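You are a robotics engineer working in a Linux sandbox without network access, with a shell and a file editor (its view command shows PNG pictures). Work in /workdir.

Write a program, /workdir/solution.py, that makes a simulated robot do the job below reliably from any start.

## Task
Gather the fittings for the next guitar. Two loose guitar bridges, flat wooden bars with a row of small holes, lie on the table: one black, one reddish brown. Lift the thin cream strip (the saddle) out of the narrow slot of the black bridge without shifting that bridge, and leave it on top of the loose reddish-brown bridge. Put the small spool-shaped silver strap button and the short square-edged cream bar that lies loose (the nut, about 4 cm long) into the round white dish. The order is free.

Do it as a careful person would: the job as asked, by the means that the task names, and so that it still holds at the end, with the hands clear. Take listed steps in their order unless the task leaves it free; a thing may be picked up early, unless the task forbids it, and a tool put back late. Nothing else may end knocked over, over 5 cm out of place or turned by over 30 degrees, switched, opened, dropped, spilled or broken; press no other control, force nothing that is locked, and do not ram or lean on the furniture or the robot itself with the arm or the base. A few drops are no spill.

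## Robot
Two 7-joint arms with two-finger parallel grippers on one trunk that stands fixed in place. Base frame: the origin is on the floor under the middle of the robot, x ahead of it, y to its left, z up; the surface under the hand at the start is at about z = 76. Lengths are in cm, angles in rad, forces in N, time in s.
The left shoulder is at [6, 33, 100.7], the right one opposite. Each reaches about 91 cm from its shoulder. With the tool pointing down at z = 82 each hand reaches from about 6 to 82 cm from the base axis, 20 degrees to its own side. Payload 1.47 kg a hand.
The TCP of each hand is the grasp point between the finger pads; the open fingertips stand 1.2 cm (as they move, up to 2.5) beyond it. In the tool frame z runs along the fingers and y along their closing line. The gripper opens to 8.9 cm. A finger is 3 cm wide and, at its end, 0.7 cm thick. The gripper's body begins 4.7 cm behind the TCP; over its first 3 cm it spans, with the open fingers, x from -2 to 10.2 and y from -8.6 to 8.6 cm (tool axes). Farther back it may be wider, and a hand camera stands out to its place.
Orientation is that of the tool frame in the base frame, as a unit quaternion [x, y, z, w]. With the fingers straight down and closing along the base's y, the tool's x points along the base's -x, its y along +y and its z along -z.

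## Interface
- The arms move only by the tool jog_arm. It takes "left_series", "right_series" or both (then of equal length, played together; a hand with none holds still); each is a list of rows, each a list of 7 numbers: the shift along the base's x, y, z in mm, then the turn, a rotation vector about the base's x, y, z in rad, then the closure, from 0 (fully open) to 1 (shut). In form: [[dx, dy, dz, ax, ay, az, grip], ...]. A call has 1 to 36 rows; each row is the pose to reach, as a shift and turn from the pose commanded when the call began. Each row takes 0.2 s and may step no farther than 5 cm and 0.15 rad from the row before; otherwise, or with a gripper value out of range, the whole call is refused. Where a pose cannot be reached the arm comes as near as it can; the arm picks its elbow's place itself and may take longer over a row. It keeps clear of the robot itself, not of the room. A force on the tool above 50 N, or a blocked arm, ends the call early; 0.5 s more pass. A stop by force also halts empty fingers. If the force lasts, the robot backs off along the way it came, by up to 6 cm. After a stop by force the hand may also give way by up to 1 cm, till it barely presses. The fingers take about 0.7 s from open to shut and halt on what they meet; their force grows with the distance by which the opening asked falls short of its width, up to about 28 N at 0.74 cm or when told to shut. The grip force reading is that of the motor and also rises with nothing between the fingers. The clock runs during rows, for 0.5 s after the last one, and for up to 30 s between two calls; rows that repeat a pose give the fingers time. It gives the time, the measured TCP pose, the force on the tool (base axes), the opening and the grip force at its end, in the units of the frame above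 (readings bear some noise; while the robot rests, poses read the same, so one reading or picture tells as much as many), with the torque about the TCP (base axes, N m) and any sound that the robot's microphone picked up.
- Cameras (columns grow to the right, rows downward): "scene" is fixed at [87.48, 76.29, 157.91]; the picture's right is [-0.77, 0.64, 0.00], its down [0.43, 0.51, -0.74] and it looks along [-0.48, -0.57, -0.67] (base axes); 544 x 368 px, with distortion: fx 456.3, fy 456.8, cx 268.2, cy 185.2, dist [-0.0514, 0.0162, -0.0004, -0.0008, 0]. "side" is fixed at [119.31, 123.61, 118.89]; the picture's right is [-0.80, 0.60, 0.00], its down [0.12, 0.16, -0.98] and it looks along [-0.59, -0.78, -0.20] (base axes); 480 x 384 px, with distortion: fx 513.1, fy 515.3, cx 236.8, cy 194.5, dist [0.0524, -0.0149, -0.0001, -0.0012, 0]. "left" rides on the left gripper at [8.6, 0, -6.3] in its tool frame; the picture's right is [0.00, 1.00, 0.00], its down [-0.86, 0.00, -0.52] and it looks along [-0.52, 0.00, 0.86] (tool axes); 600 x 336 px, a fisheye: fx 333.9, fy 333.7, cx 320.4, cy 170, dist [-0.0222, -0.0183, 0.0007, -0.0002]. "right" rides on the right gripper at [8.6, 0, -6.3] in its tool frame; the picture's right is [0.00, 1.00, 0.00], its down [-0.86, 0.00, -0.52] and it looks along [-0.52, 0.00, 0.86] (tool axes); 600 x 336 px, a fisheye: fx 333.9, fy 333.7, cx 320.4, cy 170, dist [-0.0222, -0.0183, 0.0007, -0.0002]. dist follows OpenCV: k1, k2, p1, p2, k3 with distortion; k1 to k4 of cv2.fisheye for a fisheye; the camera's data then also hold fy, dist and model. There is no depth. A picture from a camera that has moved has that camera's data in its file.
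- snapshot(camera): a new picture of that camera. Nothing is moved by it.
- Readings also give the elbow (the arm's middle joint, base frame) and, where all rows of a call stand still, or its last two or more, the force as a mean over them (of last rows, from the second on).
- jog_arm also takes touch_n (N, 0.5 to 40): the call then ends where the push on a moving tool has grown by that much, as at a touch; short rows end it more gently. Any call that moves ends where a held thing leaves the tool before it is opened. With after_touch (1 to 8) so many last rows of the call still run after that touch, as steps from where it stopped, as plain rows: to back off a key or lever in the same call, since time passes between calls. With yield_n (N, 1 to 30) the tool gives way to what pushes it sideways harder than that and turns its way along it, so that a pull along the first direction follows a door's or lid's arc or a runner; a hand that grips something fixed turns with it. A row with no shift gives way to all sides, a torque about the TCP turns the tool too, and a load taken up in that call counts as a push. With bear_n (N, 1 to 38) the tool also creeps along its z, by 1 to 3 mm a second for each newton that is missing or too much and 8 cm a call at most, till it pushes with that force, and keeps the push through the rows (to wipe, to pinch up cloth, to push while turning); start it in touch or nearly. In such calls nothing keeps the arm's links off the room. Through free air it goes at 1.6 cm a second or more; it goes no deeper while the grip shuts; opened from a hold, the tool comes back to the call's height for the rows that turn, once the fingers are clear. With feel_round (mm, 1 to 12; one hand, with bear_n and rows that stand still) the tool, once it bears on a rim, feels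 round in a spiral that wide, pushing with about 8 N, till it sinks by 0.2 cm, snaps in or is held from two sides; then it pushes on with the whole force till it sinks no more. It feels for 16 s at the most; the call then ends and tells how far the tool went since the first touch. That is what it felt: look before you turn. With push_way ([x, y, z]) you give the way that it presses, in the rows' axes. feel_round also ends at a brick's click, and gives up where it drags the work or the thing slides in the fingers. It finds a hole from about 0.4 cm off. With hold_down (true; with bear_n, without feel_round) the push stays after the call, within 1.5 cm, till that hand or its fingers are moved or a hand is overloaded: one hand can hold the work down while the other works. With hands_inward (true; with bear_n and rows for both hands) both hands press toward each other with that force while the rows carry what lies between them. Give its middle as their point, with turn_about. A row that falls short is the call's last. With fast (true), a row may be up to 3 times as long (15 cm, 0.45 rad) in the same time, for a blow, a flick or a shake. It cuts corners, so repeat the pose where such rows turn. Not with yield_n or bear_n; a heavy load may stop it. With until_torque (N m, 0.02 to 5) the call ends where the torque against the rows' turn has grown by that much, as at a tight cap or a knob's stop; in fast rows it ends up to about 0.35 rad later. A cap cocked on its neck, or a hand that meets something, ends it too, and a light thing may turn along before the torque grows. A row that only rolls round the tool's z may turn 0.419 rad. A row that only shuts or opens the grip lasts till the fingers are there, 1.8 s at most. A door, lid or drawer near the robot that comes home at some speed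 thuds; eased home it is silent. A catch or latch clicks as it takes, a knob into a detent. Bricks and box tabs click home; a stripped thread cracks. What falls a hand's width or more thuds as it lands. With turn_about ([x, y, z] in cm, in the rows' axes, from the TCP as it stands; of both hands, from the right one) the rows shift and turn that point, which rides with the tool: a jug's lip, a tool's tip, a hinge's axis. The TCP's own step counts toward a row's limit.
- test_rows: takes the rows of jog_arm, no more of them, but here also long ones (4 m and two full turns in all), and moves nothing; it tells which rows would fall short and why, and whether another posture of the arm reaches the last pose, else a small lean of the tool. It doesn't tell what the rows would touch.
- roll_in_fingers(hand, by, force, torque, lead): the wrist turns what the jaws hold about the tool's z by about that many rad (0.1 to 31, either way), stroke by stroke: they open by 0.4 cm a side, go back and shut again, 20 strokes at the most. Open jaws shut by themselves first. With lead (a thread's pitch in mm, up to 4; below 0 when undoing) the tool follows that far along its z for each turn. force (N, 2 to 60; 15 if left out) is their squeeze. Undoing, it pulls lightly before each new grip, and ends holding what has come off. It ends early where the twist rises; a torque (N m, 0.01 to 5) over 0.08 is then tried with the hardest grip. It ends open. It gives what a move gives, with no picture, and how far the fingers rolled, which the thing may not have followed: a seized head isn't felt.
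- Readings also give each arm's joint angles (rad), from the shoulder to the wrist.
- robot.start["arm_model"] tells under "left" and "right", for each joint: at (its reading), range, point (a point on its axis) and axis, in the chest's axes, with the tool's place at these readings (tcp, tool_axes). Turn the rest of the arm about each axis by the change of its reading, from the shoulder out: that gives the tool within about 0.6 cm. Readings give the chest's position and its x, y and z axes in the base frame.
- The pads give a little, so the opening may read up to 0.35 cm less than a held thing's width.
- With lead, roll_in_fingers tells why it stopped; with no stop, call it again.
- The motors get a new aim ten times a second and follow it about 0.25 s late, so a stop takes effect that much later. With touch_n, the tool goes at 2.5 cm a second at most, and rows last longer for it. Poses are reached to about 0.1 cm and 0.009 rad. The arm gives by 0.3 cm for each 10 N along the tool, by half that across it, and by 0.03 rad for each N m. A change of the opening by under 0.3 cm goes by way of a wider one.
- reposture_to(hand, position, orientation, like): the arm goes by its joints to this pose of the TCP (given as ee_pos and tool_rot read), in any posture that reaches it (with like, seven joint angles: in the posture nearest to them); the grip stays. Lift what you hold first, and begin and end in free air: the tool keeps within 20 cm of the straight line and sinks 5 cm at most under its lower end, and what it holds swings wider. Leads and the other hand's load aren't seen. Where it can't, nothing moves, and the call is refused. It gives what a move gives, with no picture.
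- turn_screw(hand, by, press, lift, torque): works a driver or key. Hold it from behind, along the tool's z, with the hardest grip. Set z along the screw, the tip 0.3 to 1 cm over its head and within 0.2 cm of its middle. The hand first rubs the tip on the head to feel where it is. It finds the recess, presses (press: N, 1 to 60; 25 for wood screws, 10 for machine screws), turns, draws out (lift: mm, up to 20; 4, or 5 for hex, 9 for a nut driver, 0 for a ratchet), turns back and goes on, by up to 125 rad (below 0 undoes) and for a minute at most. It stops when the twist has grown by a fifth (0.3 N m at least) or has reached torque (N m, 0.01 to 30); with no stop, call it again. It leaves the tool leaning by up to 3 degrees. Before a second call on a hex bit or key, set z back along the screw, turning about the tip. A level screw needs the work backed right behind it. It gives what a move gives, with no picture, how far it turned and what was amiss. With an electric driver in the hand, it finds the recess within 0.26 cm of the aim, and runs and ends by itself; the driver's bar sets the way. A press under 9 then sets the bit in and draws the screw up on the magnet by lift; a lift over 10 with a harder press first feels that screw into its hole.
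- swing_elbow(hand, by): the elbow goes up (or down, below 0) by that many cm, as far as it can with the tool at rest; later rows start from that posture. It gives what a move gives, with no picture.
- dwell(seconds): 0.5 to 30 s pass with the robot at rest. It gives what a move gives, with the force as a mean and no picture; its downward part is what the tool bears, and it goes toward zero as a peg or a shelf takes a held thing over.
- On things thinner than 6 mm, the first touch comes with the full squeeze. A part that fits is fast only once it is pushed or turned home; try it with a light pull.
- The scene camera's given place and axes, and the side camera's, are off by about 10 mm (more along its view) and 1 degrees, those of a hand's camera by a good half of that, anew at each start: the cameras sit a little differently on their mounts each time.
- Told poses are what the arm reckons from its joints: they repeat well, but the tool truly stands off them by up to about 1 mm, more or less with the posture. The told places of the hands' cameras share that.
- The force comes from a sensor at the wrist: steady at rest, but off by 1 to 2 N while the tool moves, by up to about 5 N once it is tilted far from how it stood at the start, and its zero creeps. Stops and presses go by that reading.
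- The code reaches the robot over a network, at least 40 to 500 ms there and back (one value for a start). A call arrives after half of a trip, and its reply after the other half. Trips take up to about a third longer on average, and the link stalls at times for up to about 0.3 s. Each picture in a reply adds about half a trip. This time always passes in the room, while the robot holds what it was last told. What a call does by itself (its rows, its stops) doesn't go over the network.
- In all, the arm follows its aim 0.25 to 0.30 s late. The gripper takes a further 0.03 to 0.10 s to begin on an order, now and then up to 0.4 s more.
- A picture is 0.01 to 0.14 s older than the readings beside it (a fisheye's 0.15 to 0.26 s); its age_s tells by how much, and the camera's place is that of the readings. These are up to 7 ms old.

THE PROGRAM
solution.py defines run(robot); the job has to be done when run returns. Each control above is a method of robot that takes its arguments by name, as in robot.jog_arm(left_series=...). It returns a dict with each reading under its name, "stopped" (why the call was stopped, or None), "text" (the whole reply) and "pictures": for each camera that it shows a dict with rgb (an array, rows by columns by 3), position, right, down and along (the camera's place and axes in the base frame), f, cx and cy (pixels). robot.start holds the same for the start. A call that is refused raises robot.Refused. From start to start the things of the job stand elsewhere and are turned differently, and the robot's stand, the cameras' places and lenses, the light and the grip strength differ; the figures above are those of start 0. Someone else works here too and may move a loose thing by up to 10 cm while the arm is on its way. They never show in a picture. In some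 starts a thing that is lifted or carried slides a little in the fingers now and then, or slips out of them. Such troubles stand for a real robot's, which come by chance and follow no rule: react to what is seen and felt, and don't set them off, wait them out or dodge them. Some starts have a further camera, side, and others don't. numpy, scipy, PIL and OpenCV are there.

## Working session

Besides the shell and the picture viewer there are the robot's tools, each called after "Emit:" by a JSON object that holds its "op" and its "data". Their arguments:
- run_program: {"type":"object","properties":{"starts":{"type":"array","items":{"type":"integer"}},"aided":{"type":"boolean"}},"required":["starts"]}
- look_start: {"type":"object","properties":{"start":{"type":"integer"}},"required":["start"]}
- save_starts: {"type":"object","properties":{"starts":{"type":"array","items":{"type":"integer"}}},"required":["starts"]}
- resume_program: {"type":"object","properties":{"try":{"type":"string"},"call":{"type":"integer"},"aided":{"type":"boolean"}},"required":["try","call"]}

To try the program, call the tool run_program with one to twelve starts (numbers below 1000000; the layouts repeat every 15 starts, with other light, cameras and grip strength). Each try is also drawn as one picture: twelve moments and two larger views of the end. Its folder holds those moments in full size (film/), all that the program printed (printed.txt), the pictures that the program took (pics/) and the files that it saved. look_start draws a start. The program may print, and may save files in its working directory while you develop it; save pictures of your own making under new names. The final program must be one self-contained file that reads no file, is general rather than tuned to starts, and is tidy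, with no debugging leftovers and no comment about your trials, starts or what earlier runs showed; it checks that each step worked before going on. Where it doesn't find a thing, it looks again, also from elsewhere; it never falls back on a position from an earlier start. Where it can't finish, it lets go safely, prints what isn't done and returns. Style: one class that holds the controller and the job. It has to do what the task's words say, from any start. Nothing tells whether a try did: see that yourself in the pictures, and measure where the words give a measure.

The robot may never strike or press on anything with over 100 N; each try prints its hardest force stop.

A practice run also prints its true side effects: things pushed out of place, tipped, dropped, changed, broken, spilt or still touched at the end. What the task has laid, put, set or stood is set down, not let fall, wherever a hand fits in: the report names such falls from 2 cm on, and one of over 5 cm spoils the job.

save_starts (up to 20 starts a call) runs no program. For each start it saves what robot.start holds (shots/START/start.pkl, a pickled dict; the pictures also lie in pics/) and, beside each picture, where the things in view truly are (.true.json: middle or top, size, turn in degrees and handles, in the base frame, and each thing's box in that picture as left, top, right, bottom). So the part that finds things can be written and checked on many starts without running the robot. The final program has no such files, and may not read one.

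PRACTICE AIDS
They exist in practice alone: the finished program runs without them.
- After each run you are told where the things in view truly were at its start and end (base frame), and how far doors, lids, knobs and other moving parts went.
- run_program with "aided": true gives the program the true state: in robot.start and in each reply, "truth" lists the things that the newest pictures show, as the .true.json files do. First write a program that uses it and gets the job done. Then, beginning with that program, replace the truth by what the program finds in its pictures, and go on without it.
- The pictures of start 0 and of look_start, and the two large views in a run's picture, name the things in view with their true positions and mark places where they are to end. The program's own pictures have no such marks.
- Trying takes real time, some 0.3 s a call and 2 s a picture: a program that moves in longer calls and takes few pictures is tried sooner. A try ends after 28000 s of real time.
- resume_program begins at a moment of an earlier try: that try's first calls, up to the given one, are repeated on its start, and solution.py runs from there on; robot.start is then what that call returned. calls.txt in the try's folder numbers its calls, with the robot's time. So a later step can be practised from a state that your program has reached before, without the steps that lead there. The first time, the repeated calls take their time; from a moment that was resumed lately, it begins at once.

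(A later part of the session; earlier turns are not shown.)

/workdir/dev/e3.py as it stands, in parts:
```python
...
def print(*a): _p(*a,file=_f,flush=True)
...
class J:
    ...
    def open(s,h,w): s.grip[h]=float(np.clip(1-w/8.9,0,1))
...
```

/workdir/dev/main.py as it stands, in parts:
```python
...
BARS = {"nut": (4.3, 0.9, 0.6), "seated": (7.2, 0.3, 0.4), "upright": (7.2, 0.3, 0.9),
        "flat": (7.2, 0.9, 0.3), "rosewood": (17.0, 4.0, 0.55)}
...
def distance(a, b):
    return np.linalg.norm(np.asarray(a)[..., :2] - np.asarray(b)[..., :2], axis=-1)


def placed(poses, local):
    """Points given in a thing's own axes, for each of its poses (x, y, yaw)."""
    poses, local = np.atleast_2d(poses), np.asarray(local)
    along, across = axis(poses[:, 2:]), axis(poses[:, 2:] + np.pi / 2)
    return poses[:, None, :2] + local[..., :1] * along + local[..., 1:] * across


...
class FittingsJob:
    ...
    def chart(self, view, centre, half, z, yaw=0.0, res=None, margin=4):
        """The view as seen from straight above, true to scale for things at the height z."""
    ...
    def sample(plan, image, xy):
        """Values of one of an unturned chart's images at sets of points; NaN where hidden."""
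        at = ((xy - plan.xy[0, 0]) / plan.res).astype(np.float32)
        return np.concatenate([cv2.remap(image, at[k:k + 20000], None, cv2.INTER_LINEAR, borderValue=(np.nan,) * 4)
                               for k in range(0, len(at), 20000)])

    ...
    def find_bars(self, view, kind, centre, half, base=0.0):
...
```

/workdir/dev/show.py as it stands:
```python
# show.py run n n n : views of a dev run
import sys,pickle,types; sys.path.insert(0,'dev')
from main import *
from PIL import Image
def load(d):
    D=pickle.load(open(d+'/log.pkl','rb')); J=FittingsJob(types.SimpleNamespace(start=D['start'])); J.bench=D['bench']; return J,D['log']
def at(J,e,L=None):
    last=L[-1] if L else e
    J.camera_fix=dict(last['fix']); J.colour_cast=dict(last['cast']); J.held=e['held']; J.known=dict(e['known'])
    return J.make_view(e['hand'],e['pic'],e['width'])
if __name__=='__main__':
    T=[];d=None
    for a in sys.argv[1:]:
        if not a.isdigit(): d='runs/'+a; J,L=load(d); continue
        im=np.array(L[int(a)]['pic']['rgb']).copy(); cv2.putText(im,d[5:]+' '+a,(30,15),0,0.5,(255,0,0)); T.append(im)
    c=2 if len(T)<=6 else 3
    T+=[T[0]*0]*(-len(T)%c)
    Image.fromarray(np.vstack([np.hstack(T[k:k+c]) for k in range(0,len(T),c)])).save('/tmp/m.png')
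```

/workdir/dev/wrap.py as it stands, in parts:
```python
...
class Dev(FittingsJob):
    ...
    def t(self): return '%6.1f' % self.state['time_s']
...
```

Emit:
{"op": "run_program", "data": {"starts": [30,31,33,36,39,43], "aided": true}}

```text
start 30: the program ran to its end; ended at 522 s after 320 calls; force stops 0; side effects: none; picture: runs/009_start30/film.png
truly, at the start (base frame, cm): bone saddle middle [74.2, 20.3, 77.1], turned -33.0 degrees; rosewood bridge middle [52.4, -10.7, 76.4], turned 109.0 degrees; strap button middle [35.8, 1.4, 76.7], turned 110.0 degrees; glue dish middle [63.2, -6.0, 77.7], turned 69.0 degrees; bone nut middle [43.5, -24.6, 76.3], turned -98.0 degrees; ebony bridge middle [73.9, 19.7, 76.7], turned -33.0 degrees; notebook cover middle [69.0, 62.9, 77.0], turned to -0.0 degrees (shut 0.0, open 170.0); black notebook middle [69.0, 62.9, 76.5], turned 8.0 degrees
truly, at the end (base frame, cm): bone saddle middle [73.3, 18.4, 77.6], turned -65.0 degrees; rosewood bridge middle [52.3, -10.5, 76.4], turned 107.0 degrees; strap button middle [63.1, -5.8, 77.5], turned 75.0 degrees; glue dish middle [63.2, -6.0, 77.7], turned 69.0 degrees; bone nut middle [64.2, -6.0, 77.1], turned -105.0 degrees; ebony bridge middle [73.9, 19.7, 76.7], turned -33.0 degrees; glue brush middle [68.5, -49.0, 76.8], turned 92.0 degrees; notebook cover middle [69.0, 62.9, 77.0], turned to -0.0 degrees (shut 0.0, open 170.0); black notebook middle [69.0, 62.9, 76.5], turned 8.0 degrees
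truly, parts that move: notebook cover turns from 0 (shut) to 170 (open) degrees: -0 at the start, -0 to -0 on the way, -0 at the end; moisture meter key slides from 0 (shut) to 2 (open) mm: -0 at the start, -0 to -0 on the way, -0 at the end
nut: it slipped out of the fingers; trying again
nut: the fingers did not close on it; trying again
nut: the fingers did not close on it; trying again
nut: the fingers did not close on it; trying again
nut: it slipped out of the fingers; trying again
button: it slipped out of the fingers; trying again
saddle: it slipped out of the fingers; trying again
saddle: the saddle was not found
Not done: the saddle is not on the rosewood bridge

start 31: the program ran to its end; ended at 620 s after 321 calls; force stops 0; side effects: none; picture: runs/009_start31/film.png
truly, at the start (base frame, cm): bone saddle middle [69.2, 10.3, 77.1], turned -33.0 degrees; rosewood bridge middle [35.8, -19.1, 76.4], turned -112.0 degrees; strap button middle [38.4, -2.6, 76.7], turned 70.0 degrees; glue dish middle [46.1, -25.8, 77.7], turned 178.0 degrees; bone nut middle [32.1, -0.5, 76.3], turned 138.0 degrees; ebony bridge middle [68.9, 9.7, 76.7], turned -33.0 degrees; notebook cover middle [64.0, 52.9, 77.0], turned to -0.0 degrees (shut 0.0, open 170.0); black notebook middle [64.0, 52.9, 76.5], turned 8.0 degrees
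truly, at the end (base frame, cm): bone saddle middle [65.7, 5.2, 76.7], turned -62.0 degrees; rosewood bridge middle [35.8, -19.1, 76.4], turned -112.0 degrees; strap button middle [46.2, -26.2, 77.5], turned 76.0 degrees; glue dish middle [46.0, -25.8, 77.7], turned 178.0 degrees; bone nut middle [45.1, -25.6, 77.1], turned 76.0 degrees; ebony bridge middle [68.8, 9.7, 76.7], turned -33.0 degrees; notebook cover middle [64.0, 52.9, 77.0], turned to -0.0 degrees (shut 0.0, open 170.0); black notebook middle [64.0, 52.9, 76.5], turned 8.0 degrees; glue brush middle [63.5, -59.0, 76.8], turned 92.0 degrees
truly, parts that move: notebook cover turns from 0 (shut) to 170 (open) degrees: -0 at the start, -0 to -0 on the way, -0 at the end
nut: it slipped out of the fingers; trying again
button: it slipped out of the fingers; trying again
saddle: it slipped out of the fingers; trying again
saddle: the saddle was not found
Not done: the saddle is not on the rosewood bridge

start 33: the program ran to its end; ended at 501 s after 302 calls; force stops 0; side effects: none; picture: runs/009_start33/film.png
truly, at the start (base frame, cm): bone saddle middle [74.2, 15.3, 77.1], turned -33.0 degrees; rosewood bridge middle [50.6, 2.9, 76.4], turned 16.0 degrees; strap button middle [42.0, -29.0, 76.7], turned -100.0 degrees; glue dish middle [55.0, -27.3, 77.7], turned 33.0 degrees; bone nut middle [60.7, -18.8, 76.3], turned 59.0 degrees; ebony bridge middle [73.9, 14.7, 76.7], turned -33.0 degrees; notebook cover middle [69.0, 57.9, 77.0], turned to -0.0 degrees (shut 0.0, open 170.0); black notebook middle [69.0, 57.9, 76.5], turned 8.0 degrees
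truly, at the end (base frame, cm): bone saddle middle [65.7, 2.1, 76.5], turned -34.0 degrees; rosewood bridge middle [50.6, 2.9, 76.4], turned 16.0 degrees; strap button middle [54.7, -27.0, 77.5], turned -129.0 degrees; glue dish middle [54.9, -27.2, 77.7], turned 34.0 degrees; bone nut middle [56.0, -28.0, 77.1], turned 53.0 degrees; ebony bridge middle [73.9, 14.7, 76.7], turned -33.0 degrees; glue brush middle [68.5, -54.0, 76.8], turned 92.0 degrees; notebook cover middle [69.0, 57.9, 77.0], turned to -0.0 degrees (shut 0.0, open 170.0); black notebook middle [69.0, 57.9, 76.5], turned 8.0 degrees
truly, parts that move: notebook cover turns from 0 (shut) to 170 (open) degrees: -0 at the start, -0 to -0 on the way, -0 at the end; moisture meter key slides from 0 (shut) to 2 (open) mm: -0 at the start, -0 to -0 on the way, -0 at the end
nut: it slipped out of the fingers; trying again
button: it slipped out of the fingers; trying again
saddle: it slipped out of the fingers; trying again
saddle: the saddle was not found
Not done: the saddle is not on the rosewood bridge

start 36: the program ran to its end; ended at 492 s after 257 calls; force stops 0; side effects: none; picture: runs/009_start36/film.png
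truly, at the start (base frame, cm): bone saddle middle [74.2, 20.3, 77.1], turned -33.0 degrees; rosewood bridge middle [48.6, 5.7, 76.4], turned -80.0 degrees; strap button middle [41.5, 8.6, 76.7], turned 95.0 degrees; glue dish middle [57.8, -12.1, 77.7], turned -139.0 degrees; bone nut middle [40.0, -8.7, 76.3], turned -31.0 degrees; ebony bridge middle [73.9, 19.7, 76.7], turned -33.0 degrees; paper note middle [69.8, 8.3, 76.2], its own corners [[67.8, 2.9, 76.0], [74.9, 5.8, 76.1], [71.7, 13.6, 76.3], [64.6, 10.8, 76.0]], 100% lying open
truly, at the end (base frame, cm): bone saddle middle [66.8, 7.5, 76.1], turned -68.0 degrees; rosewood bridge middle [56.3, 2.4, 76.4], turned -79.0 degrees; strap button middle [58.4, -12.2, 77.5], turned 134.0 degrees; glue dish middle [57.8, -12.1, 77.7], turned -139.0 degrees; bone nut middle [57.2, -12.8, 77.1], turned -47.0 degrees; ebony bridge middle [73.8, 19.7, 76.7], turned -33.0 degrees; glue brush middle [68.5, -49.0, 76.8], turned 92.0 degrees; notebook cover middle [69.0, 62.9, 77.0], turned to -0.0 degrees (shut 0.0, open 170.0); black notebook middle [69.0, 62.9, 76.5], turned 8.0 degrees
truly, parts that move: notebook cover turns from 0 (shut) to 170 (open) degrees: -0 at the start, -0 to -0 on the way, -0 at the end
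nut: it slipped out of the fingers; trying again
button: it slipped out of the fingers; trying again
saddle: it slipped out of the fingers; trying again
saddle: the fingers did not close on it; trying again
saddle: the left hand fell short of its pose; trying again
saddle: the left hand fell short of its pose; trying again
saddle: the left hand fell short of its pose; trying again
saddle: the left hand fell short of its pose; trying again
saddle: the left hand fell short of its pose; trying again
Not done: the saddle is not on the rosewood bridge

start 39: the program ran to its end; ended at 298 s after 201 calls; force stops 0; side effects: none; picture: runs/009_start39/film.png
truly, at the start (base frame, cm): bone saddle middle [74.2, 20.3, 77.1], turned -33.0 degrees; rosewood bridge middle [48.1, -2.6, 76.4], turned -9.0 degrees; strap button middle [50.3, -15.8, 76.7], turned 26.0 degrees; glue dish middle [46.4, -25.3, 77.7], turned 23.0 degrees; bone nut middle [33.5, -16.9, 76.3], turned 78.0 degrees; ebony bridge middle [73.9, 19.7, 76.7], turned -33.0 degrees; notebook cover middle [69.0, 62.9, 77.0], turned to -0.0 degrees (shut 0.0, open 170.0); black notebook middle [69.0, 62.9, 76.5], turned 8.0 degrees; glue brush middle [68.5, -49.0, 76.8], turned 92.0 degrees
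truly, at the end (base frame, cm): bone saddle middle [48.2, -2.9, 77.0], turned -9.0 degrees; rosewood bridge middle [48.1, -2.6, 76.4], turned -9.0 degrees; strap button middle [40.9, -28.2, 77.5], turned 37.0 degrees; glue dish middle [40.9, -28.6, 77.7], turned 24.0 degrees; bone nut middle [41.5, -29.3, 77.1], turned 37.0 degrees; ebony bridge middle [73.8, 19.7, 76.7], turned -33.0 degrees; glue brush middle [68.5, -49.0, 76.8], turned 92.0 degrees; notebook cover middle [69.0, 62.9, 77.0], turned to -0.0 degrees (shut 0.0, open 170.0); black notebook middle [69.0, 62.9, 76.5], turned 8.0 degrees
truly, parts that move: notebook cover turns from 0 (shut) to 170 (open) degrees: -0 at the start, -0 to -0 on the way, -0 at the end
nut: it slipped out of the fingers; trying again
button: it slipped out of the fingers; trying again
saddle: it slipped out of the fingers; trying again
All three fittings are in place.

start 43: the program ran to its end; ended at 645 s after 391 calls; force stops 0; side effects: none; picture: runs/009_start43/film.png
truly, at the start (base frame, cm): bone saddle middle [69.2, 20.3, 77.1], turned -33.0 degrees; rosewood bridge middle [43.8, 1.5, 76.4], turned -2.0 degrees; strap button middle [28.4, 1.9, 76.7], turned -21.0 degrees; glue dish middle [53.1, -31.2, 77.7], turned 159.0 degrees; bone nut middle [38.0, -5.6, 76.3], turned 167.0 degrees; ebony bridge middle [68.9, 19.7, 76.7], turned -33.0 degrees; notebook cover middle [64.0, 62.9, 77.0], turned to -0.0 degrees (shut 0.0, open 170.0); black notebook middle [64.0, 62.9, 76.5], turned 8.0 degrees
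truly, at the end (base frame, cm): bone saddle middle [46.9, -9.0, 76.1], turned 170.0 degrees; rosewood bridge middle [43.8, 1.5, 76.4], turned -2.0 degrees; strap button middle [53.1, -30.9, 77.5], turned 21.0 degrees; glue dish middle [53.1, -31.2, 77.7], turned 159.0 degrees; bone nut middle [53.6, -32.4, 77.1], turned -157.0 degrees; ebony bridge middle [68.9, 19.8, 76.7], turned -33.0 degrees; glue brush middle [63.5, -49.0, 76.8], turned 92.0 degrees; notebook cover middle [64.0, 62.9, 77.0], turned to -0.0 degrees (shut 0.0, open 170.0); black notebook middle [64.0, 62.9, 76.5], turned 8.0 degrees; moisture meter key middle [66.6, -70.4, 78.2], slid to -0.0 (shut 0.0, open 0.2); moisture meter middle [67.1, -68.5, 77.1], turned 75.0 degrees
truly, parts that move: notebook cover turns from 0 (shut) to 170 (open) degrees: -0 at the start, -0 to -0 on the way, -0 at the end; moisture meter key slides from 0 (shut) to 2 (open) mm: -0 at the start, -0 to -0 on the way, -0 at the end
nut: it slipped out of the fingers; trying again
button: it slipped out of the fingers; trying again
saddle: it slipped out of the fingers; trying again
saddle: the fingers did not close on it; trying again
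saddle: the fingers did not close on it; trying again
saddle: the fingers did not close on it; trying again
Not done: the saddle is not on the rosewood bridge
```

```bash
cd /workdir; for s in 30 31 33; do echo == $s; sed -n '/DROPPED saddle/,$p' runs/009_start$s/dev.txt | head -9 | cut -c1-170; done; for s in 36 43; do echo == $s; sed -n '/DROPPED saddle/,$p' runs/009_start$s/dev.txt | grep -v -E "survey|find saddle .* (seated|upright|flat) 0\.[0-2]|bars (upright|flat) *$" | head -34 | cut -c1-230; done
```

```text
== 30
 280.1 DROPPED saddle [73.29 18.46 83.44 -1.15]
 290.5    TRUTH bone saddle [74.2, 20.3, 81.0] -33.0 -> [73.3, 18.4, 77.6] -65.0 0
 290.5 look 42 look_closely left [ 52.85 -12.19  90.55  -4.4 ] q7 -0.18 w 2.48
         find rosewood 42 rosewood 0.84 [ 52.29 -10.71] err(-0.20,+0.07,-0.2)
         bars upright 
         bars flat 
 290.5 ARRIVED saddle False
 295.2 look 43 look_closely left [73.29 18.46 90.5  -3.85] q7 -0.27 w 2.48
         find saddle 43 upright 0.33 [73.01 18.8 ] err(-0.49,-0.10,-0.1) | seated 0.32 [73.19 18.63] err(-0.26,+0.00,-0.1)
== 31
 201.0 DROPPED saddle [65.85  4.99 83.44 -1.07]
 205.5    TRUTH bone saddle [69.1, 10.3, 80.8] -33.0 -> [65.7, 5.2, 76.7] -62.0 2
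 205.5 look 29 look_closely left [ 36.33 -17.77  90.55  -1.97] q7 2.45 w 2.48
         find rosewood 29 rosewood 1.00 [ 35.71 -18.96] err(-0.09,-0.14,0.3)
         bars upright 
         bars flat 
 205.5 ARRIVED saddle False
 210.6 look 30 look_closely left [65.85  4.99 90.5  -1.83] q7 1.95 w 2.48
         find saddle 30 upright 0.38 [59.23 -0.7 ] err(+2.17,-8.48,-27.4) | flat 0.35 [75.61 -2.85] err(+11.77,+4.97,57.9)
== 33
 179.5 DROPPED saddle [65.8   2.09 83.44 -0.61]
 186.4    TRUTH bone saddle [74.2, 15.3, 80.8] -34.0 -> [65.7, 2.1, 76.5] -34.0 2
 186.4 look 29 look_closely left [52.16  3.66 90.55 -2.84] q7 1.02 w 2.5
         find rosewood 29 rosewood 1.00 [50.96  2.95] err(+0.36,-0.05,-0.1)
         bars upright upright 0.46 [45.63  7.05] err(-19.41,-7.12,34.6) | upright 0.18 [49.51  7.07] err(-16.20,-4.93,34.0)
         bars flat flat 0.20 [45.38  7.43] err(-19.82,-6.94,34.9)
 186.4 ARRIVED saddle False
 189.6 look 30 look_closely left [65.8   2.09 90.5  -2.75] q7 1.01 w 2.5
         find saddle 30 upright 0.43 [65.92  2.11] err(+0.18,+0.13,-0.3) | upright 0.33 [64.44 -1.67] err(+1.06,-3.83,-55.8)
== 36
 247.1 DROPPED saddle [66.13  7.22 83.44  5.15]
 257.9    TRUTH bone saddle [74.2, 20.3, 80.9] -33.0 -> [65.6, 7.0, 76.2] -67.0 91
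 257.9 look 29 look_closely left [48.96  4.14 90.55  1.76] q7 -0.08 w 2.48
         find rosewood 29 rosewood 0.84 [56.38  2.31] err(+0.10,+0.07,1.2)
 260.5 look 30 look_closely left [56.7   0.85 90.55  1.78] q7 -0.21 w 2.48
         find rosewood 30 rosewood 1.00 [56.28  2.15] err(+0.24,-0.07,0.3)
         bars upright upright 0.22 [63.34  4.82] err(+1.13,-2.93,-22.5) | upright 0.19 [63.36  2.02] err(+3.71,-4.01,-22.7)
 260.5 ARRIVED saddle False
 264.3 look 31 look_closely left [66.13  7.22 90.5   1.94] q7 -0.32 w 2.48
         find saddle 31 flat 0.73 [65.52  6.98] err(-0.01,-0.08,0.1)
 276.4 look 32 look_closely left [66.7   4.22 86.3   5.11] q7 2.83 w 2.48
         find saddle 32 flat 0.74 [65.53  6.91] err(+0.06,-0.10,-0.0) | upright 0.42 [ 63.69 -11.95] err(+16.70,-9.17,-22.9)
 280.1 look 33 pick left [65.53  6.91 80.81  5.11] q7 2.88 w 2.25
         bars flat flat 0.74 [65.62  6.83] err(+0.16,-0.05,0.1) | flat 0.17 [65.08  8.09] err(-1.20,-0.05,-0.0)
 285.6 touch pick [65.58  6.93 78.62  5.12] off 0.11
 289.3 PICKFAIL saddle RuntimeError('the fingers did not close on it') 2.27
 300.4    TRUTH bone saddle [65.6, 7.0, 76.2] -67.0 -> [66.8, 7.5, 76.1] -68.0 90
 300.4 look 34 look_closely left [56.57  0.68 90.55  1.77] q7 -0.19 w 2.48
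         find rosewood 34 rosewood 1.00 [56.25  2.18] err(+0.20,-0.09,0.2)
         bars upright upright 0.16 [63.29  6.28] err(-0.18,-3.72,-22.1) | upright 0.20 [63.32  0.51] err(+5.18,-5.85,-21.6)
 300.4 ARRIVED saddle False
 312.0 look 35 look_closely left [66.71  4.15 86.3   5.11] q7 2.83 w 2.48
         find saddle 35 upright 0.51 [63.64  1.62] err(+4.27,-5.13,-21.8) | flat 0.37 [66.65  7.4 ] err(+0.04,-0.18,-0.8)
 325.0 look 36 look_closely left [63.63  4.62 86.9   1.57] q7 -0.57 w 2.48
         find saddle 36 flat 0.45 [66.66  7.49] err(-0.05,-0.13,0.3)
 337.8 look 37 look_closely left [67.8   4.72 86.3   5.1 ] q7 2.83 w 2.48
         find saddle 37 flat 0.47 [66.64  7.4 ] err(+0.03,-0.19,-1.0) | upright 0.44 [63.97 -7.13] err(+12.51,-8.11,-22.3)
 337.8 REPOSTURE left [ 62.    18.   100.     5.68]
 341.9 JOGFAIL RuntimeError('the left hand fell short of its pose') ['travel', 'reposture', 'reposture', 'rise', 'glide'] [ 67.17   5.   100.     5.1 ] [67.41  4.91 92.76  5.1 ] [3.06, -1.278, -1.557, 0.89, -1.346, 1.765, 2.791]
 352.1 look 38 look_closely left [56.54  0.71 90.55  1.77] q7 -0.17 w 2.48
         find rosewood 38 rosewood 1.00 [56.24  2.2 ] err(+0.18,-0.10,0.2)
         bars upright upright 0.17 [63.27  6.65] err(-0.53,-3.59,-22.2) | upright 0.17 [63.29  1.71] err(+4.05,-5.42,-21.5)
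 352.1 ARRIVED saddle False
 363.9 look 39 look_closely left [66.71  4.15 86.3   5.11] q7 2.88 w 2.48
== 43
 292.5 DROPPED saddle [66.22 14.23 83.44 -0.88]
 300.3    TRUTH bone saddle [69.3, 20.3, 80.9] -33.0 -> [66.8, 14.8, 76.4] -50.0 90
 300.3 look 37 look_closely left [45.13  1.59 90.55 -3.15] q7 0.75 w 2.48
         find rosewood 37 rosewood 1.00 [43.97  1.33] err(+0.17,-0.16,0.4)
 300.3 ARRIVED saddle False
 305.0 look 38 look_closely left [66.22 14.23 90.5  -2.78] q7 0.78 w 2.48
         find saddle 38 flat 0.83 [66.81 14.67] err(+0.11,-0.08,-0.3)
 313.2 look 39 look_closely left [68.73 12.36 86.3  -0.88] q7 2.58 w 2.48
         find saddle 39 flat 0.88 [66.95 14.77] err(+0.12,+0.09,-0.3) | flat 0.43 [75.62  7.09] err(+11.58,+1.80,45.2)
 317.4 look 40 pick left [66.95 14.77 80.81 -0.88] q7 2.55 w 2.25
         bars flat flat 0.86 [67.03 14.66] err(+0.25,+0.09,-0.3)
 323.7 touch pick [66.94 14.77 78.86 -0.88] off 0.35
 327.3 PICKFAIL saddle RuntimeError('the fingers did not close on it') 2.29
 335.5    TRUTH bone saddle [66.8, 14.8, 76.4] -50.0 -> [66.5, 14.6, 76.4] -49.0 90
 335.5 look 41 look_closely left [45.47  1.29 90.55 -3.17] q7 0.72 w 2.48
         find rosewood 41 rosewood 1.00 [44.03  1.32] err(+0.24,-0.17,0.3)
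 335.5 ARRIVED saddle False
 344.1 look 42 look_closely left [68.86 12.46 86.3  -0.88] q7 2.57 w 2.48
         find saddle 42 flat 0.88 [66.63 14.54] err(+0.13,+0.06,-0.5) | flat 0.51 [75.55  7.2 ] err(+11.52,+1.98,45.0)
 360.1 look 43 pick left [66.63 14.54 81.58 -5.58] q7 -1.81 w 8.19
         bars flat flat 0.98 [66.64 14.65] err(+0.05,+0.14,-0.4)
 367.3 touch pick [66.63 14.54 78.24 -5.58] off 0.76
 372.7 PICKFAIL saddle RuntimeError('the fingers did not close on it') 8.19
 377.5 look 44 look_closely left [42.53  1.36 90.55 -6.31] q7 -2.19 w 2.48
         find rosewood 44 rosewood 1.00 [43.64  1.49] err(-0.16,-0.01,0.3)
 377.5 ARRIVED saddle False
 394.0 look 45 look_closely left [68.58 12.26 86.3  -0.86] q7 2.63 w 2.48
         find saddle 45 flat 0.88 [66.55 14.58] err(+0.19,+0.02,-0.5) | flat 0.35 [75.64  7.06] err(+11.89,+1.55,39.4)
 398.0 look 46 pick left [68.78 12.15 80.81 -0.83] q7 2.67 w 2.31
         bars flat flat 0.80 [66.61 14.55] err(+0.25,+0.05,-0.4) | flat 0.22 [63.97 17.42] err(-3.64,+0.07,-0.3)
 404.5 touch pick [68.8  12.17 78.85 -0.83] off 0.34
 408.4 PICKFAIL saddle RuntimeError('the fingers did not close on it') 2.31
 416.8    TRUTH bone saddle [66.4, 14.7, 76.4] -47.0 -> [66.0, 14.3, 76.4] -48.0 91
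 416.8 look 47 look_closely left [45.14  1.45 90.55 -3.17] q7 0.72 w 2.52
```

```bash
cd /workdir; sed -n '/DROPPED nut/,/ARRIVED nut True/p' runs/009_start30/dev.txt | grep -v "find dish" | head -40 | cut -c1-150
```

```text
  53.2 DROPPED nut [ 50.97 -17.89  82.98  -1.7 ]
  56.2    TRUTH bone nut [43.5, -24.6, 76.3] -98.0 -> [51.0, -17.8, 76.3] -98.0 0
  56.2 look 6 look_closely right [63.19 -9.21 89.5  -1.59] q7 -1.58 w 2.48
  56.2 ARRIVED nut False
  59.1 look 7 look_closely right [ 50.97 -17.89  90.5   -1.66] q7 -1.63 w 2.48
         find nut 7 nut 0.92 [ 51.02 -17.88] err(+0.08,+0.03,0.7)
  61.0 look 8 look_closely right [ 50.63 -20.86  86.6   -1.7 ] q7 -1.69 w 2.48
         find nut 8 nut 0.91 [ 51.04 -17.88] err(+0.07,+0.05,0.7)
  62.9 look 9 pick right [ 51.04 -17.88  81.11  -1.7 ] q7 -1.70 w 2.27
         bars nut nut 0.91 [ 50.98 -17.84] err(+0.04,-0.01,0.5)
  68.6 touch pick [ 50.98 -17.87  78.83  -1.7 ] off 0.32
  71.7 PICKFAIL nut RuntimeError('the fingers did not close on it') 2.27
  74.8 look 10 look_closely right [63.15 -9.12 89.5  -1.59] q7 -1.57 w 2.48
  74.8 ARRIVED nut False
  78.1 look 11 look_closely right [ 50.66 -20.86  86.6   -1.7 ] q7 -1.66 w 2.48
         find nut 11 nut 0.91 [ 51.06 -17.86] err(+0.05,+0.06,0.2)
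  83.6 look 12 pick right [ 51.06 -17.86  82.33  -3.28] q7 -0.25 w 5.28
         bars nut nut 0.85 [ 51.08 -17.96] err(+0.15,+0.10,0.8)
  89.5 touch pick [ 51.06 -17.86  79.12  -3.28] off 0.89
  92.9 PICKFAIL nut RuntimeError('the fingers did not close on it') 5.28
  95.7 look 13 look_closely right [60.23 -5.95 89.5  -3.16] q7 -0.03 w 2.48
  95.7 ARRIVED nut False
 101.5 look 14 look_closely right [ 50.65 -20.83  86.6   -1.71] q7 -1.64 w 2.48
         find nut 14 nut 0.91 [ 51.06 -17.98] err(+0.17,+0.09,0.8)
 103.7 look 15 pick right [ 51.29 -16.14  81.11  -1.7 ] q7 -1.64 w 2.27
         bars nut nut 0.92 [ 51.04 -17.96] err(+0.15,+0.06,0.4)
 108.9 touch pick [ 51.26 -16.14  79.14  -1.7 ] off 0.63
 111.9 PICKFAIL nut RuntimeError('the fingers did not close on it') 2.27
 115.0 look 16 look_closely right [63.09 -9.03 89.5  -1.62] q7 -1.52 w 2.48
 115.0 ARRIVED nut False
 118.3 look 17 look_closely right [ 50.69 -20.95  86.6   -1.7 ] q7 -1.61 w 2.48
         find nut 17 nut 0.91 [ 51.01 -17.96] err(+0.04,+0.12,0.3)
 120.2 look 18 pick right [ 50.83 -19.8   81.11  -1.67] q7 -1.71 w 2.31
         bars nut nut 0.91 [ 50.98 -17.93] err(+0.02,+0.08,0.3)
 126.1 touch pick [ 50.8  -19.79  78.82  -1.67] off 0.31
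 130.9 HELD nut 0.92
 130.9 SET ASIDE {'right'}
 133.0 JOGFAIL RuntimeError('it slipped out of the fingers') ['set_aside', 'set_aside', 'carry', 'carry', 'travel'] [ 46.73 -24.83  82.98  -1.72] [ 46
 136.6    TRUTH bone nut [50.9, -17.9, 76.3] -96.0 -> [48.6, -23.3, 76.3] -118.0 0
 136.6 look 19 look_closely right [63.53 -9.02 89.5  -1.47] q7 -1.64 w 2.48
```

```bash
cd /workdir; python3 dev/show.py 009_start30 8 9 43 009_start31 30 009_start33 30 009_start36 32 35 009_start43 39 40
```

```text
(no output)
```

View /tmp/m.png

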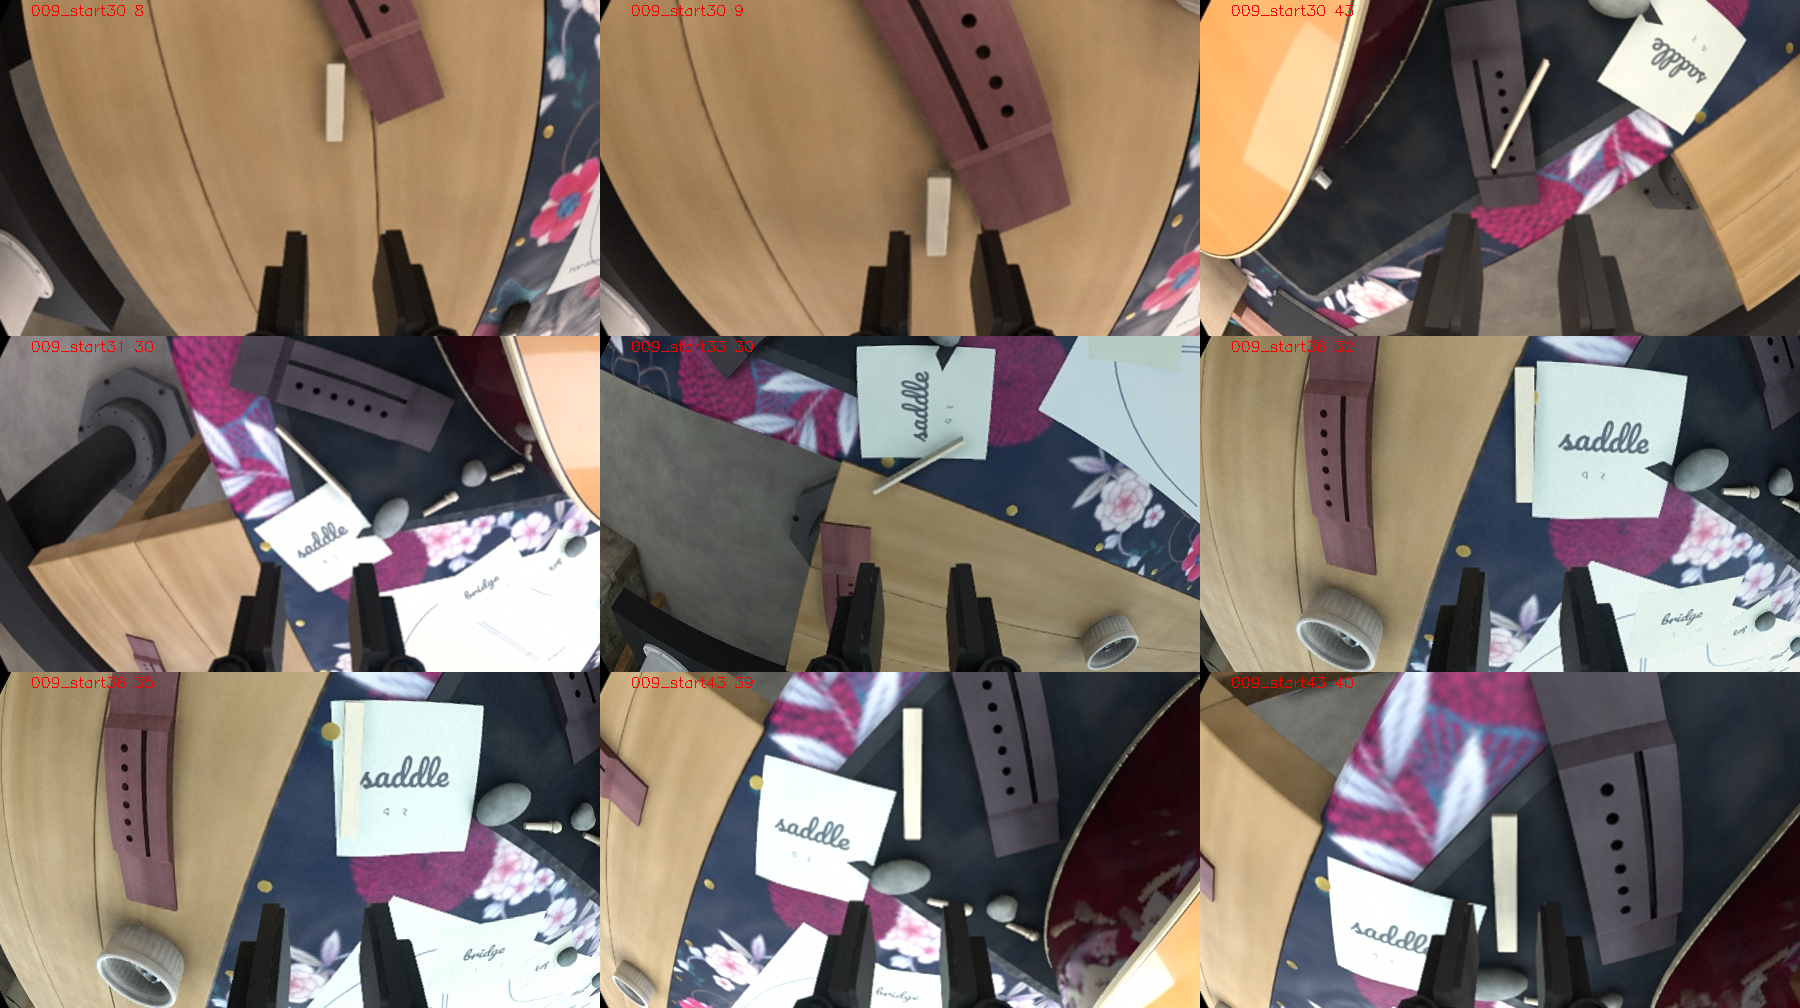

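```bash
cd /workdir; head -c 900 runs/009_start36/calls.txt; echo; python3 - <<'E'
import pickle,numpy as np
np.set_printoptions(precision=2,suppress=True,linewidth=200)
st=pickle.load(open('shots/0/start.pkl','rb'))
for h in('left','right'):
    m=st['arm_model'][h]; print(h,np.array(m['range']).T)
for s in range(0,15):
    st=pickle.load(open(f'shots/{s}/start.pkl','rb')); print(s,np.array(st['left_ee_pos']),np.array(st['left_joint angles']),np.array(st['right_ee_pos']),np.array(st['right_joint angles']))
E
grep -h -E "^touch bone saddle|^over bone saddle" runs/005_start{2,3,5,6}/dev.txt | cut -c1-200
```

```text
1 0.2 s test_rows
2 5.7 s jog_arm
3 6.1 s test_rows
4 8.9 s jog_arm
5 9.2 s snapshot
6 9.7 s test_rows
7 12.7 s jog_arm
8 13.1 s snapshot
9 13.6 s test_rows
10 17.6 s jog_arm
11 17.9 s snapshot
12 18.4 s test_rows
13 22.4 s jog_arm
14 22.8 s snapshot
15 36.5 s test_rows
16 42.3 s jog_arm
17 42.7 s snapshot
18 43.4 s test_rows
19 45.0 s jog_arm
20 45.3 s snapshot
21 46.8 s jog_arm
22 50.8 s jog_arm
23 51.8 s jog_arm
24 53.2 s jog_arm
25 54.9 s jog_arm
26 56.7 s jog_arm
27 57.0 s test_rows
28 59.1 s jog_arm
29 60.3 s jog_arm
30 61.6 s jog_arm
31 61.9 s test_rows
32 64.0 s jog_arm
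33 64.3 s snapshot
34 65.0 s test_rows
35 66.6 s jog_arm
36 66.9 s snapshot
37 67.7 s test_rows
38 69.4 s jog_arm
39 69.7 s snapshot
40 70.3 s test_rows
41 73.0 s jog_arm
42 73.2 s snapshot
43 75.5 s jog_arm
44 79.5 s jog_arm
45 80.5 s jog_arm
46 81.7 s jog_arm
47 83.3 s jog_arm
48 85.0 s jog_arm
49 85.4 s test_ro
left [[-3.05 -2.02 -3.05 -0.05 -3.05 -1.66 -3.05]
 [ 3.05  2.06  3.05  3.16  3.05  3.11  3.05]]
right [[-3.05 -2.02 -3.05 -0.05 -3.05 -1.66 -3.05]
 [ 3.05  2.06  3.05  3.16  3.05  3.11  3.05]]
0 [ 46.21  65.3  102.63] [-0.61  0.13 -0.07  1.72  0.01  1.3   2.46] [ 42.12 -19.18 101.94] [ 1.41 -0.52 -0.86  2.19 -0.4   1.33 -2.42]
1 [ 45.34   9.31 103.67] [ 0.5  -0.07  0.04  1.92  0.    1.29 -2.6 ] [ 37.28 -27.46 111.41] [ 1.31 -0.8  -0.68  2.07 -0.47  1.72 -2.42]
2 [ 38.68  56.18 108.91] [-0.85 -0.27  0.2   1.96  0.05  1.44  2.48] [ 38.96 -24.89 107.78] [ 1.31 -0.72 -0.73  2.14 -0.46  1.58 -2.43]
3 [ 40.16  53.92 107.68] [-0.53 -0.27 -0.02  2.   -0.    1.4   2.6 ] [ 37.71 -26.92 108.64] [ 1.28 -0.79 -0.7   2.15 -0.47  1.64 -2.43]
4 [ 45.31  66.48 105.59] [-0.46  0.13 -0.27  1.63  0.04  1.38  2.41] [ 36.59 -13.97 109.74] [ 1.02 -0.43 -0.36  2.05 -0.15  1.49 -2.44]
5 [ 38.27   8.36 111.59] [ 0.73 -0.23 -0.07  1.86 -0.02  1.51 -2.47] [ 39.13 -24.75 109.02] [ 1.32 -0.71 -0.73  2.1  -0.45  1.6  -2.43]
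6 [ 39.68  23.88 108.62] [ 1.45 -0.75 -0.79  2.09 -0.51  1.62 -2.35] [ 44.44 -12.98 102.95] [ 0.92 -0.17 -0.41  2.03 -0.07  1.27 -2.6 ]
7 [ 38.1   56.97 109.83] [-0.61 -0.26 -0.03  1.93 -0.01  1.47  2.51] [ 38.23 -26.13 111.59] [ 1.31 -0.73 -0.69  2.04 -0.44  1.69 -2.44]
8 [ 49.74   8.99 107.7 ] [ 0.2   0.07  0.32  1.64 -0.02  1.43 -2.62] [ 39.05 -24.8  111.12] [ 1.33 -0.69 -0.71  2.03 -0.43  1.66 -2.44]
9 [ 48.82  61.81 102.92] [-0.11  0.15 -0.53  1.71  0.07  1.31  2.5 ] [ 42.88 -32.89 103.06] [ 1.12 -0.64 -0.86  2.2  -0.48  1.42 -2.69]
10 [ 41.04  52.39 110.74] [-1.29 -0.33  0.64  1.9   0.2   1.51  2.45] [ 38.73 -25.32 108.19] [ 1.31 -0.73 -0.72  2.14 -0.46  1.59 -2.43]
11 [ 40.27  53.67 106.38] [-1.33 -0.35  0.66  2.04  0.21  1.4   2.4 ] [ 57.25 -32.31 101.52] [ 1.96 -0.7  -1.53  1.72 -0.71  1.49 -2.63]
12 [ 46.04   4.8  110.35] [ 0.5   0.05  0.12  1.59 -0.01  1.5  -2.52] [ 45.92 -40.24 101.15] [-1.14 -0.38  0.84  2.15  0.29  1.26  2.71]
13 [ 45.69  65.92 110.21] [-0.43  0.15 -0.29  1.48  0.04  1.52  2.42] [ 43.06 -17.   103.92] [ 1.44 -0.43 -0.86  2.09 -0.33  1.35 -2.44]
14 [ 51.26   8.48 108.06] [ 0.12  0.14  0.41  1.56 -0.06  1.46 -2.6 ] [ 37.89 -26.56 106.03] [ 1.26 -0.79 -0.72  2.23 -0.49  1.56 -2.43]
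touch bone saddle [69.2, 20.31, 79.66] [0.037, 0.798, 0.225, 1.398, -0.195, 0.969, 2.871]
over bone saddle 128.1 0.29 [39.3, 8.58, 83.28] [39.3, 8.6, 80.7] 166.0 2 [-0.445, 0.068, 1.075, 2.433, -0.091, 0.675, 0.456]
touch bone saddle [74.23, 15.26, 79.67] [0.253, 1.075, 0.003, 0.878, -0.003, 1.189, 2.817]
over bone saddle 108.0 0.29 [50.64, 2.89, 83.31] [50.7, 3.0, 80.7] -164.0 3 [0.162, 0.436, 0.471, 1.925, -0.255, 0.845, 1.049]
touch bone saddle [69.21, 15.37, 79.66] [0.36, 0.836, -0.129, 1.316, 0.117, 1.002, 2.779]
over bone saddle 119.8 0.28 [43.14, -2.51, 83.27] [43.1, -2.5, 80.7] -109.0 3 [0.618, 0.326, 0.154, 2.035, -0.073, 0.791, 2.053]
touch bone saddle [74.2, 20.26, 79.75] [0.518, 1.11, -0.677, 0.984, 0.642, 1.229, 2.489]
over bone saddle 106.8 0.27 [48.62, 5.7, 83.27] [48.6, 5.7, 80.6] -80.0 1 [1.243, 0.391, -0.712, 2.059, 0.351, 0.813, 2.068]
```

```bash
cd /workdir; cat > dev/t17.py <<'E'
from show import *
import main,glob
main.BARS['leaning']=(7.2,0.55,0.45)
np.set_printoptions(precision=2,suppress=True,linewidth=200)
for d,ns in (('30',[43]),('31',[30]),('33',[30]),('36',[31,32,35,36,37]),('43',[38,39,42])):
    J,L=load('runs/009_start'+d)
    for n in ns:
        e=L[n]; v=at(J,e,L); t=e['truth']['bone saddle']; o=[]
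        for k in ('flat','leaning','upright'):
            F=J.find_bars(v,k,t['centre'],13,0.5)
            g=[f for f in F if distance(f.xy,t['centre'])<1]; b=sorted([f for f in F if distance(f.xy,t['centre'])>1.5],key=lambda f:-f.score)
            o.append('%s %.2f/%.2f %s'%(k,max([f.score for f in g],default=0),b[0].score if b else 0,b[0].xy if b else ''))
        p=J.chart(v,t['centre'],5,t['centre'][2]+0.2)
        tone=np.nanmedian(J.sample(p,p.tone,placed(np.r_[t['centre'][:2],np.radians(t['yaw'])],[(x,0) for x in np.linspace(-3,3,13)]))[0],0)
        side=np.nanmedian(J.sample(p,p.tone,placed(np.r_[t['centre'][:2],np.radians(t['yaw'])],[(x,0.8) for x in np.linspace(-3,3,13)]))[0],0)
        print(d,n,*o,tone,side)
E
python3 dev/t17.py
```

```text
30 43 flat 0.00/0.25 [80.82 32.9 ] leaning 0.74/0.35 [82.29 27.34] upright 0.83/0.63 [81.75 17.34] [ 5.49 -0.07  0.02] [ 4.36  0.01 -0.11]
31 30 flat 0.00/0.41 [82.97  4.14] leaning 0.56/0.45 [82.96  4.23] upright 0.73/0.49 [74.66 12.01] [ 5.16 -0.02  0.07] [ 3.86 -0.2  -0.16]
33 30 flat 0.19/0.00  leaning 0.58/0.21 [67.31  1.11] upright 0.69/0.37 [64.69 -1.48] [ 5.21 -0.02  0.05] [ 4.77 -0.11  0.01]
36 31 flat 0.80/0.18 [83.33 14.65] leaning 0.77/0.34 [79.92 21.19] upright 0.00/0.55 [79.06 24.25] [ 5.47 -0.02  0.05] [ 5.43 -0.1   0.  ]
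36 32 flat 0.81/0.00  leaning 0.77/0.24 [80.58 10.74] upright 0.00/0.43 [63.59  2.42] [ 5.43 -0.02  0.06] [ 5.39 -0.1   0.  ]
36 35 flat 0.43/0.00  leaning 0.30/0.24 [80.61 10.72] upright 0.00/0.53 [63.63  1.96] [ 5.5  -0.02  0.05] [ 5.49 -0.08  0.01]
36 36 flat 0.49/0.00  leaning 0.42/0.24 [80.49 10.59] upright 0.00/0.30 [63.62  5.61] [ 5.47 -0.01  0.04] [ 5.44 -0.08  0.  ]
36 37 flat 0.53/0.00  leaning 0.35/0.00  upright 0.00/0.45 [63.98 -6.59] [ 5.46 -0.02  0.05] [ 5.45 -0.09  0.  ]
43 38 flat 0.92/0.00  leaning 0.87/0.00  upright 0.23/0.30 [56.39 13.19] [ 5.42 -0.02  0.07] [ 3.72 -0.18 -0.18]
43 39 flat 0.98/0.34 [73.04  4.64] leaning 0.92/0.36 [72.91  4.74] upright 0.00/0.52 [84.14 10.7 ] [ 5.53 -0.02  0.05] [ 3.86 -0.19 -0.18]
43 42 flat 0.98/0.39 [73.04  4.76] leaning 0.92/0.40 [75.2   7.78] upright 0.00/0.51 [83.86 10.8 ] [ 5.56 -0.02  0.04] [ 3.92 -0.18 -0.16]
```

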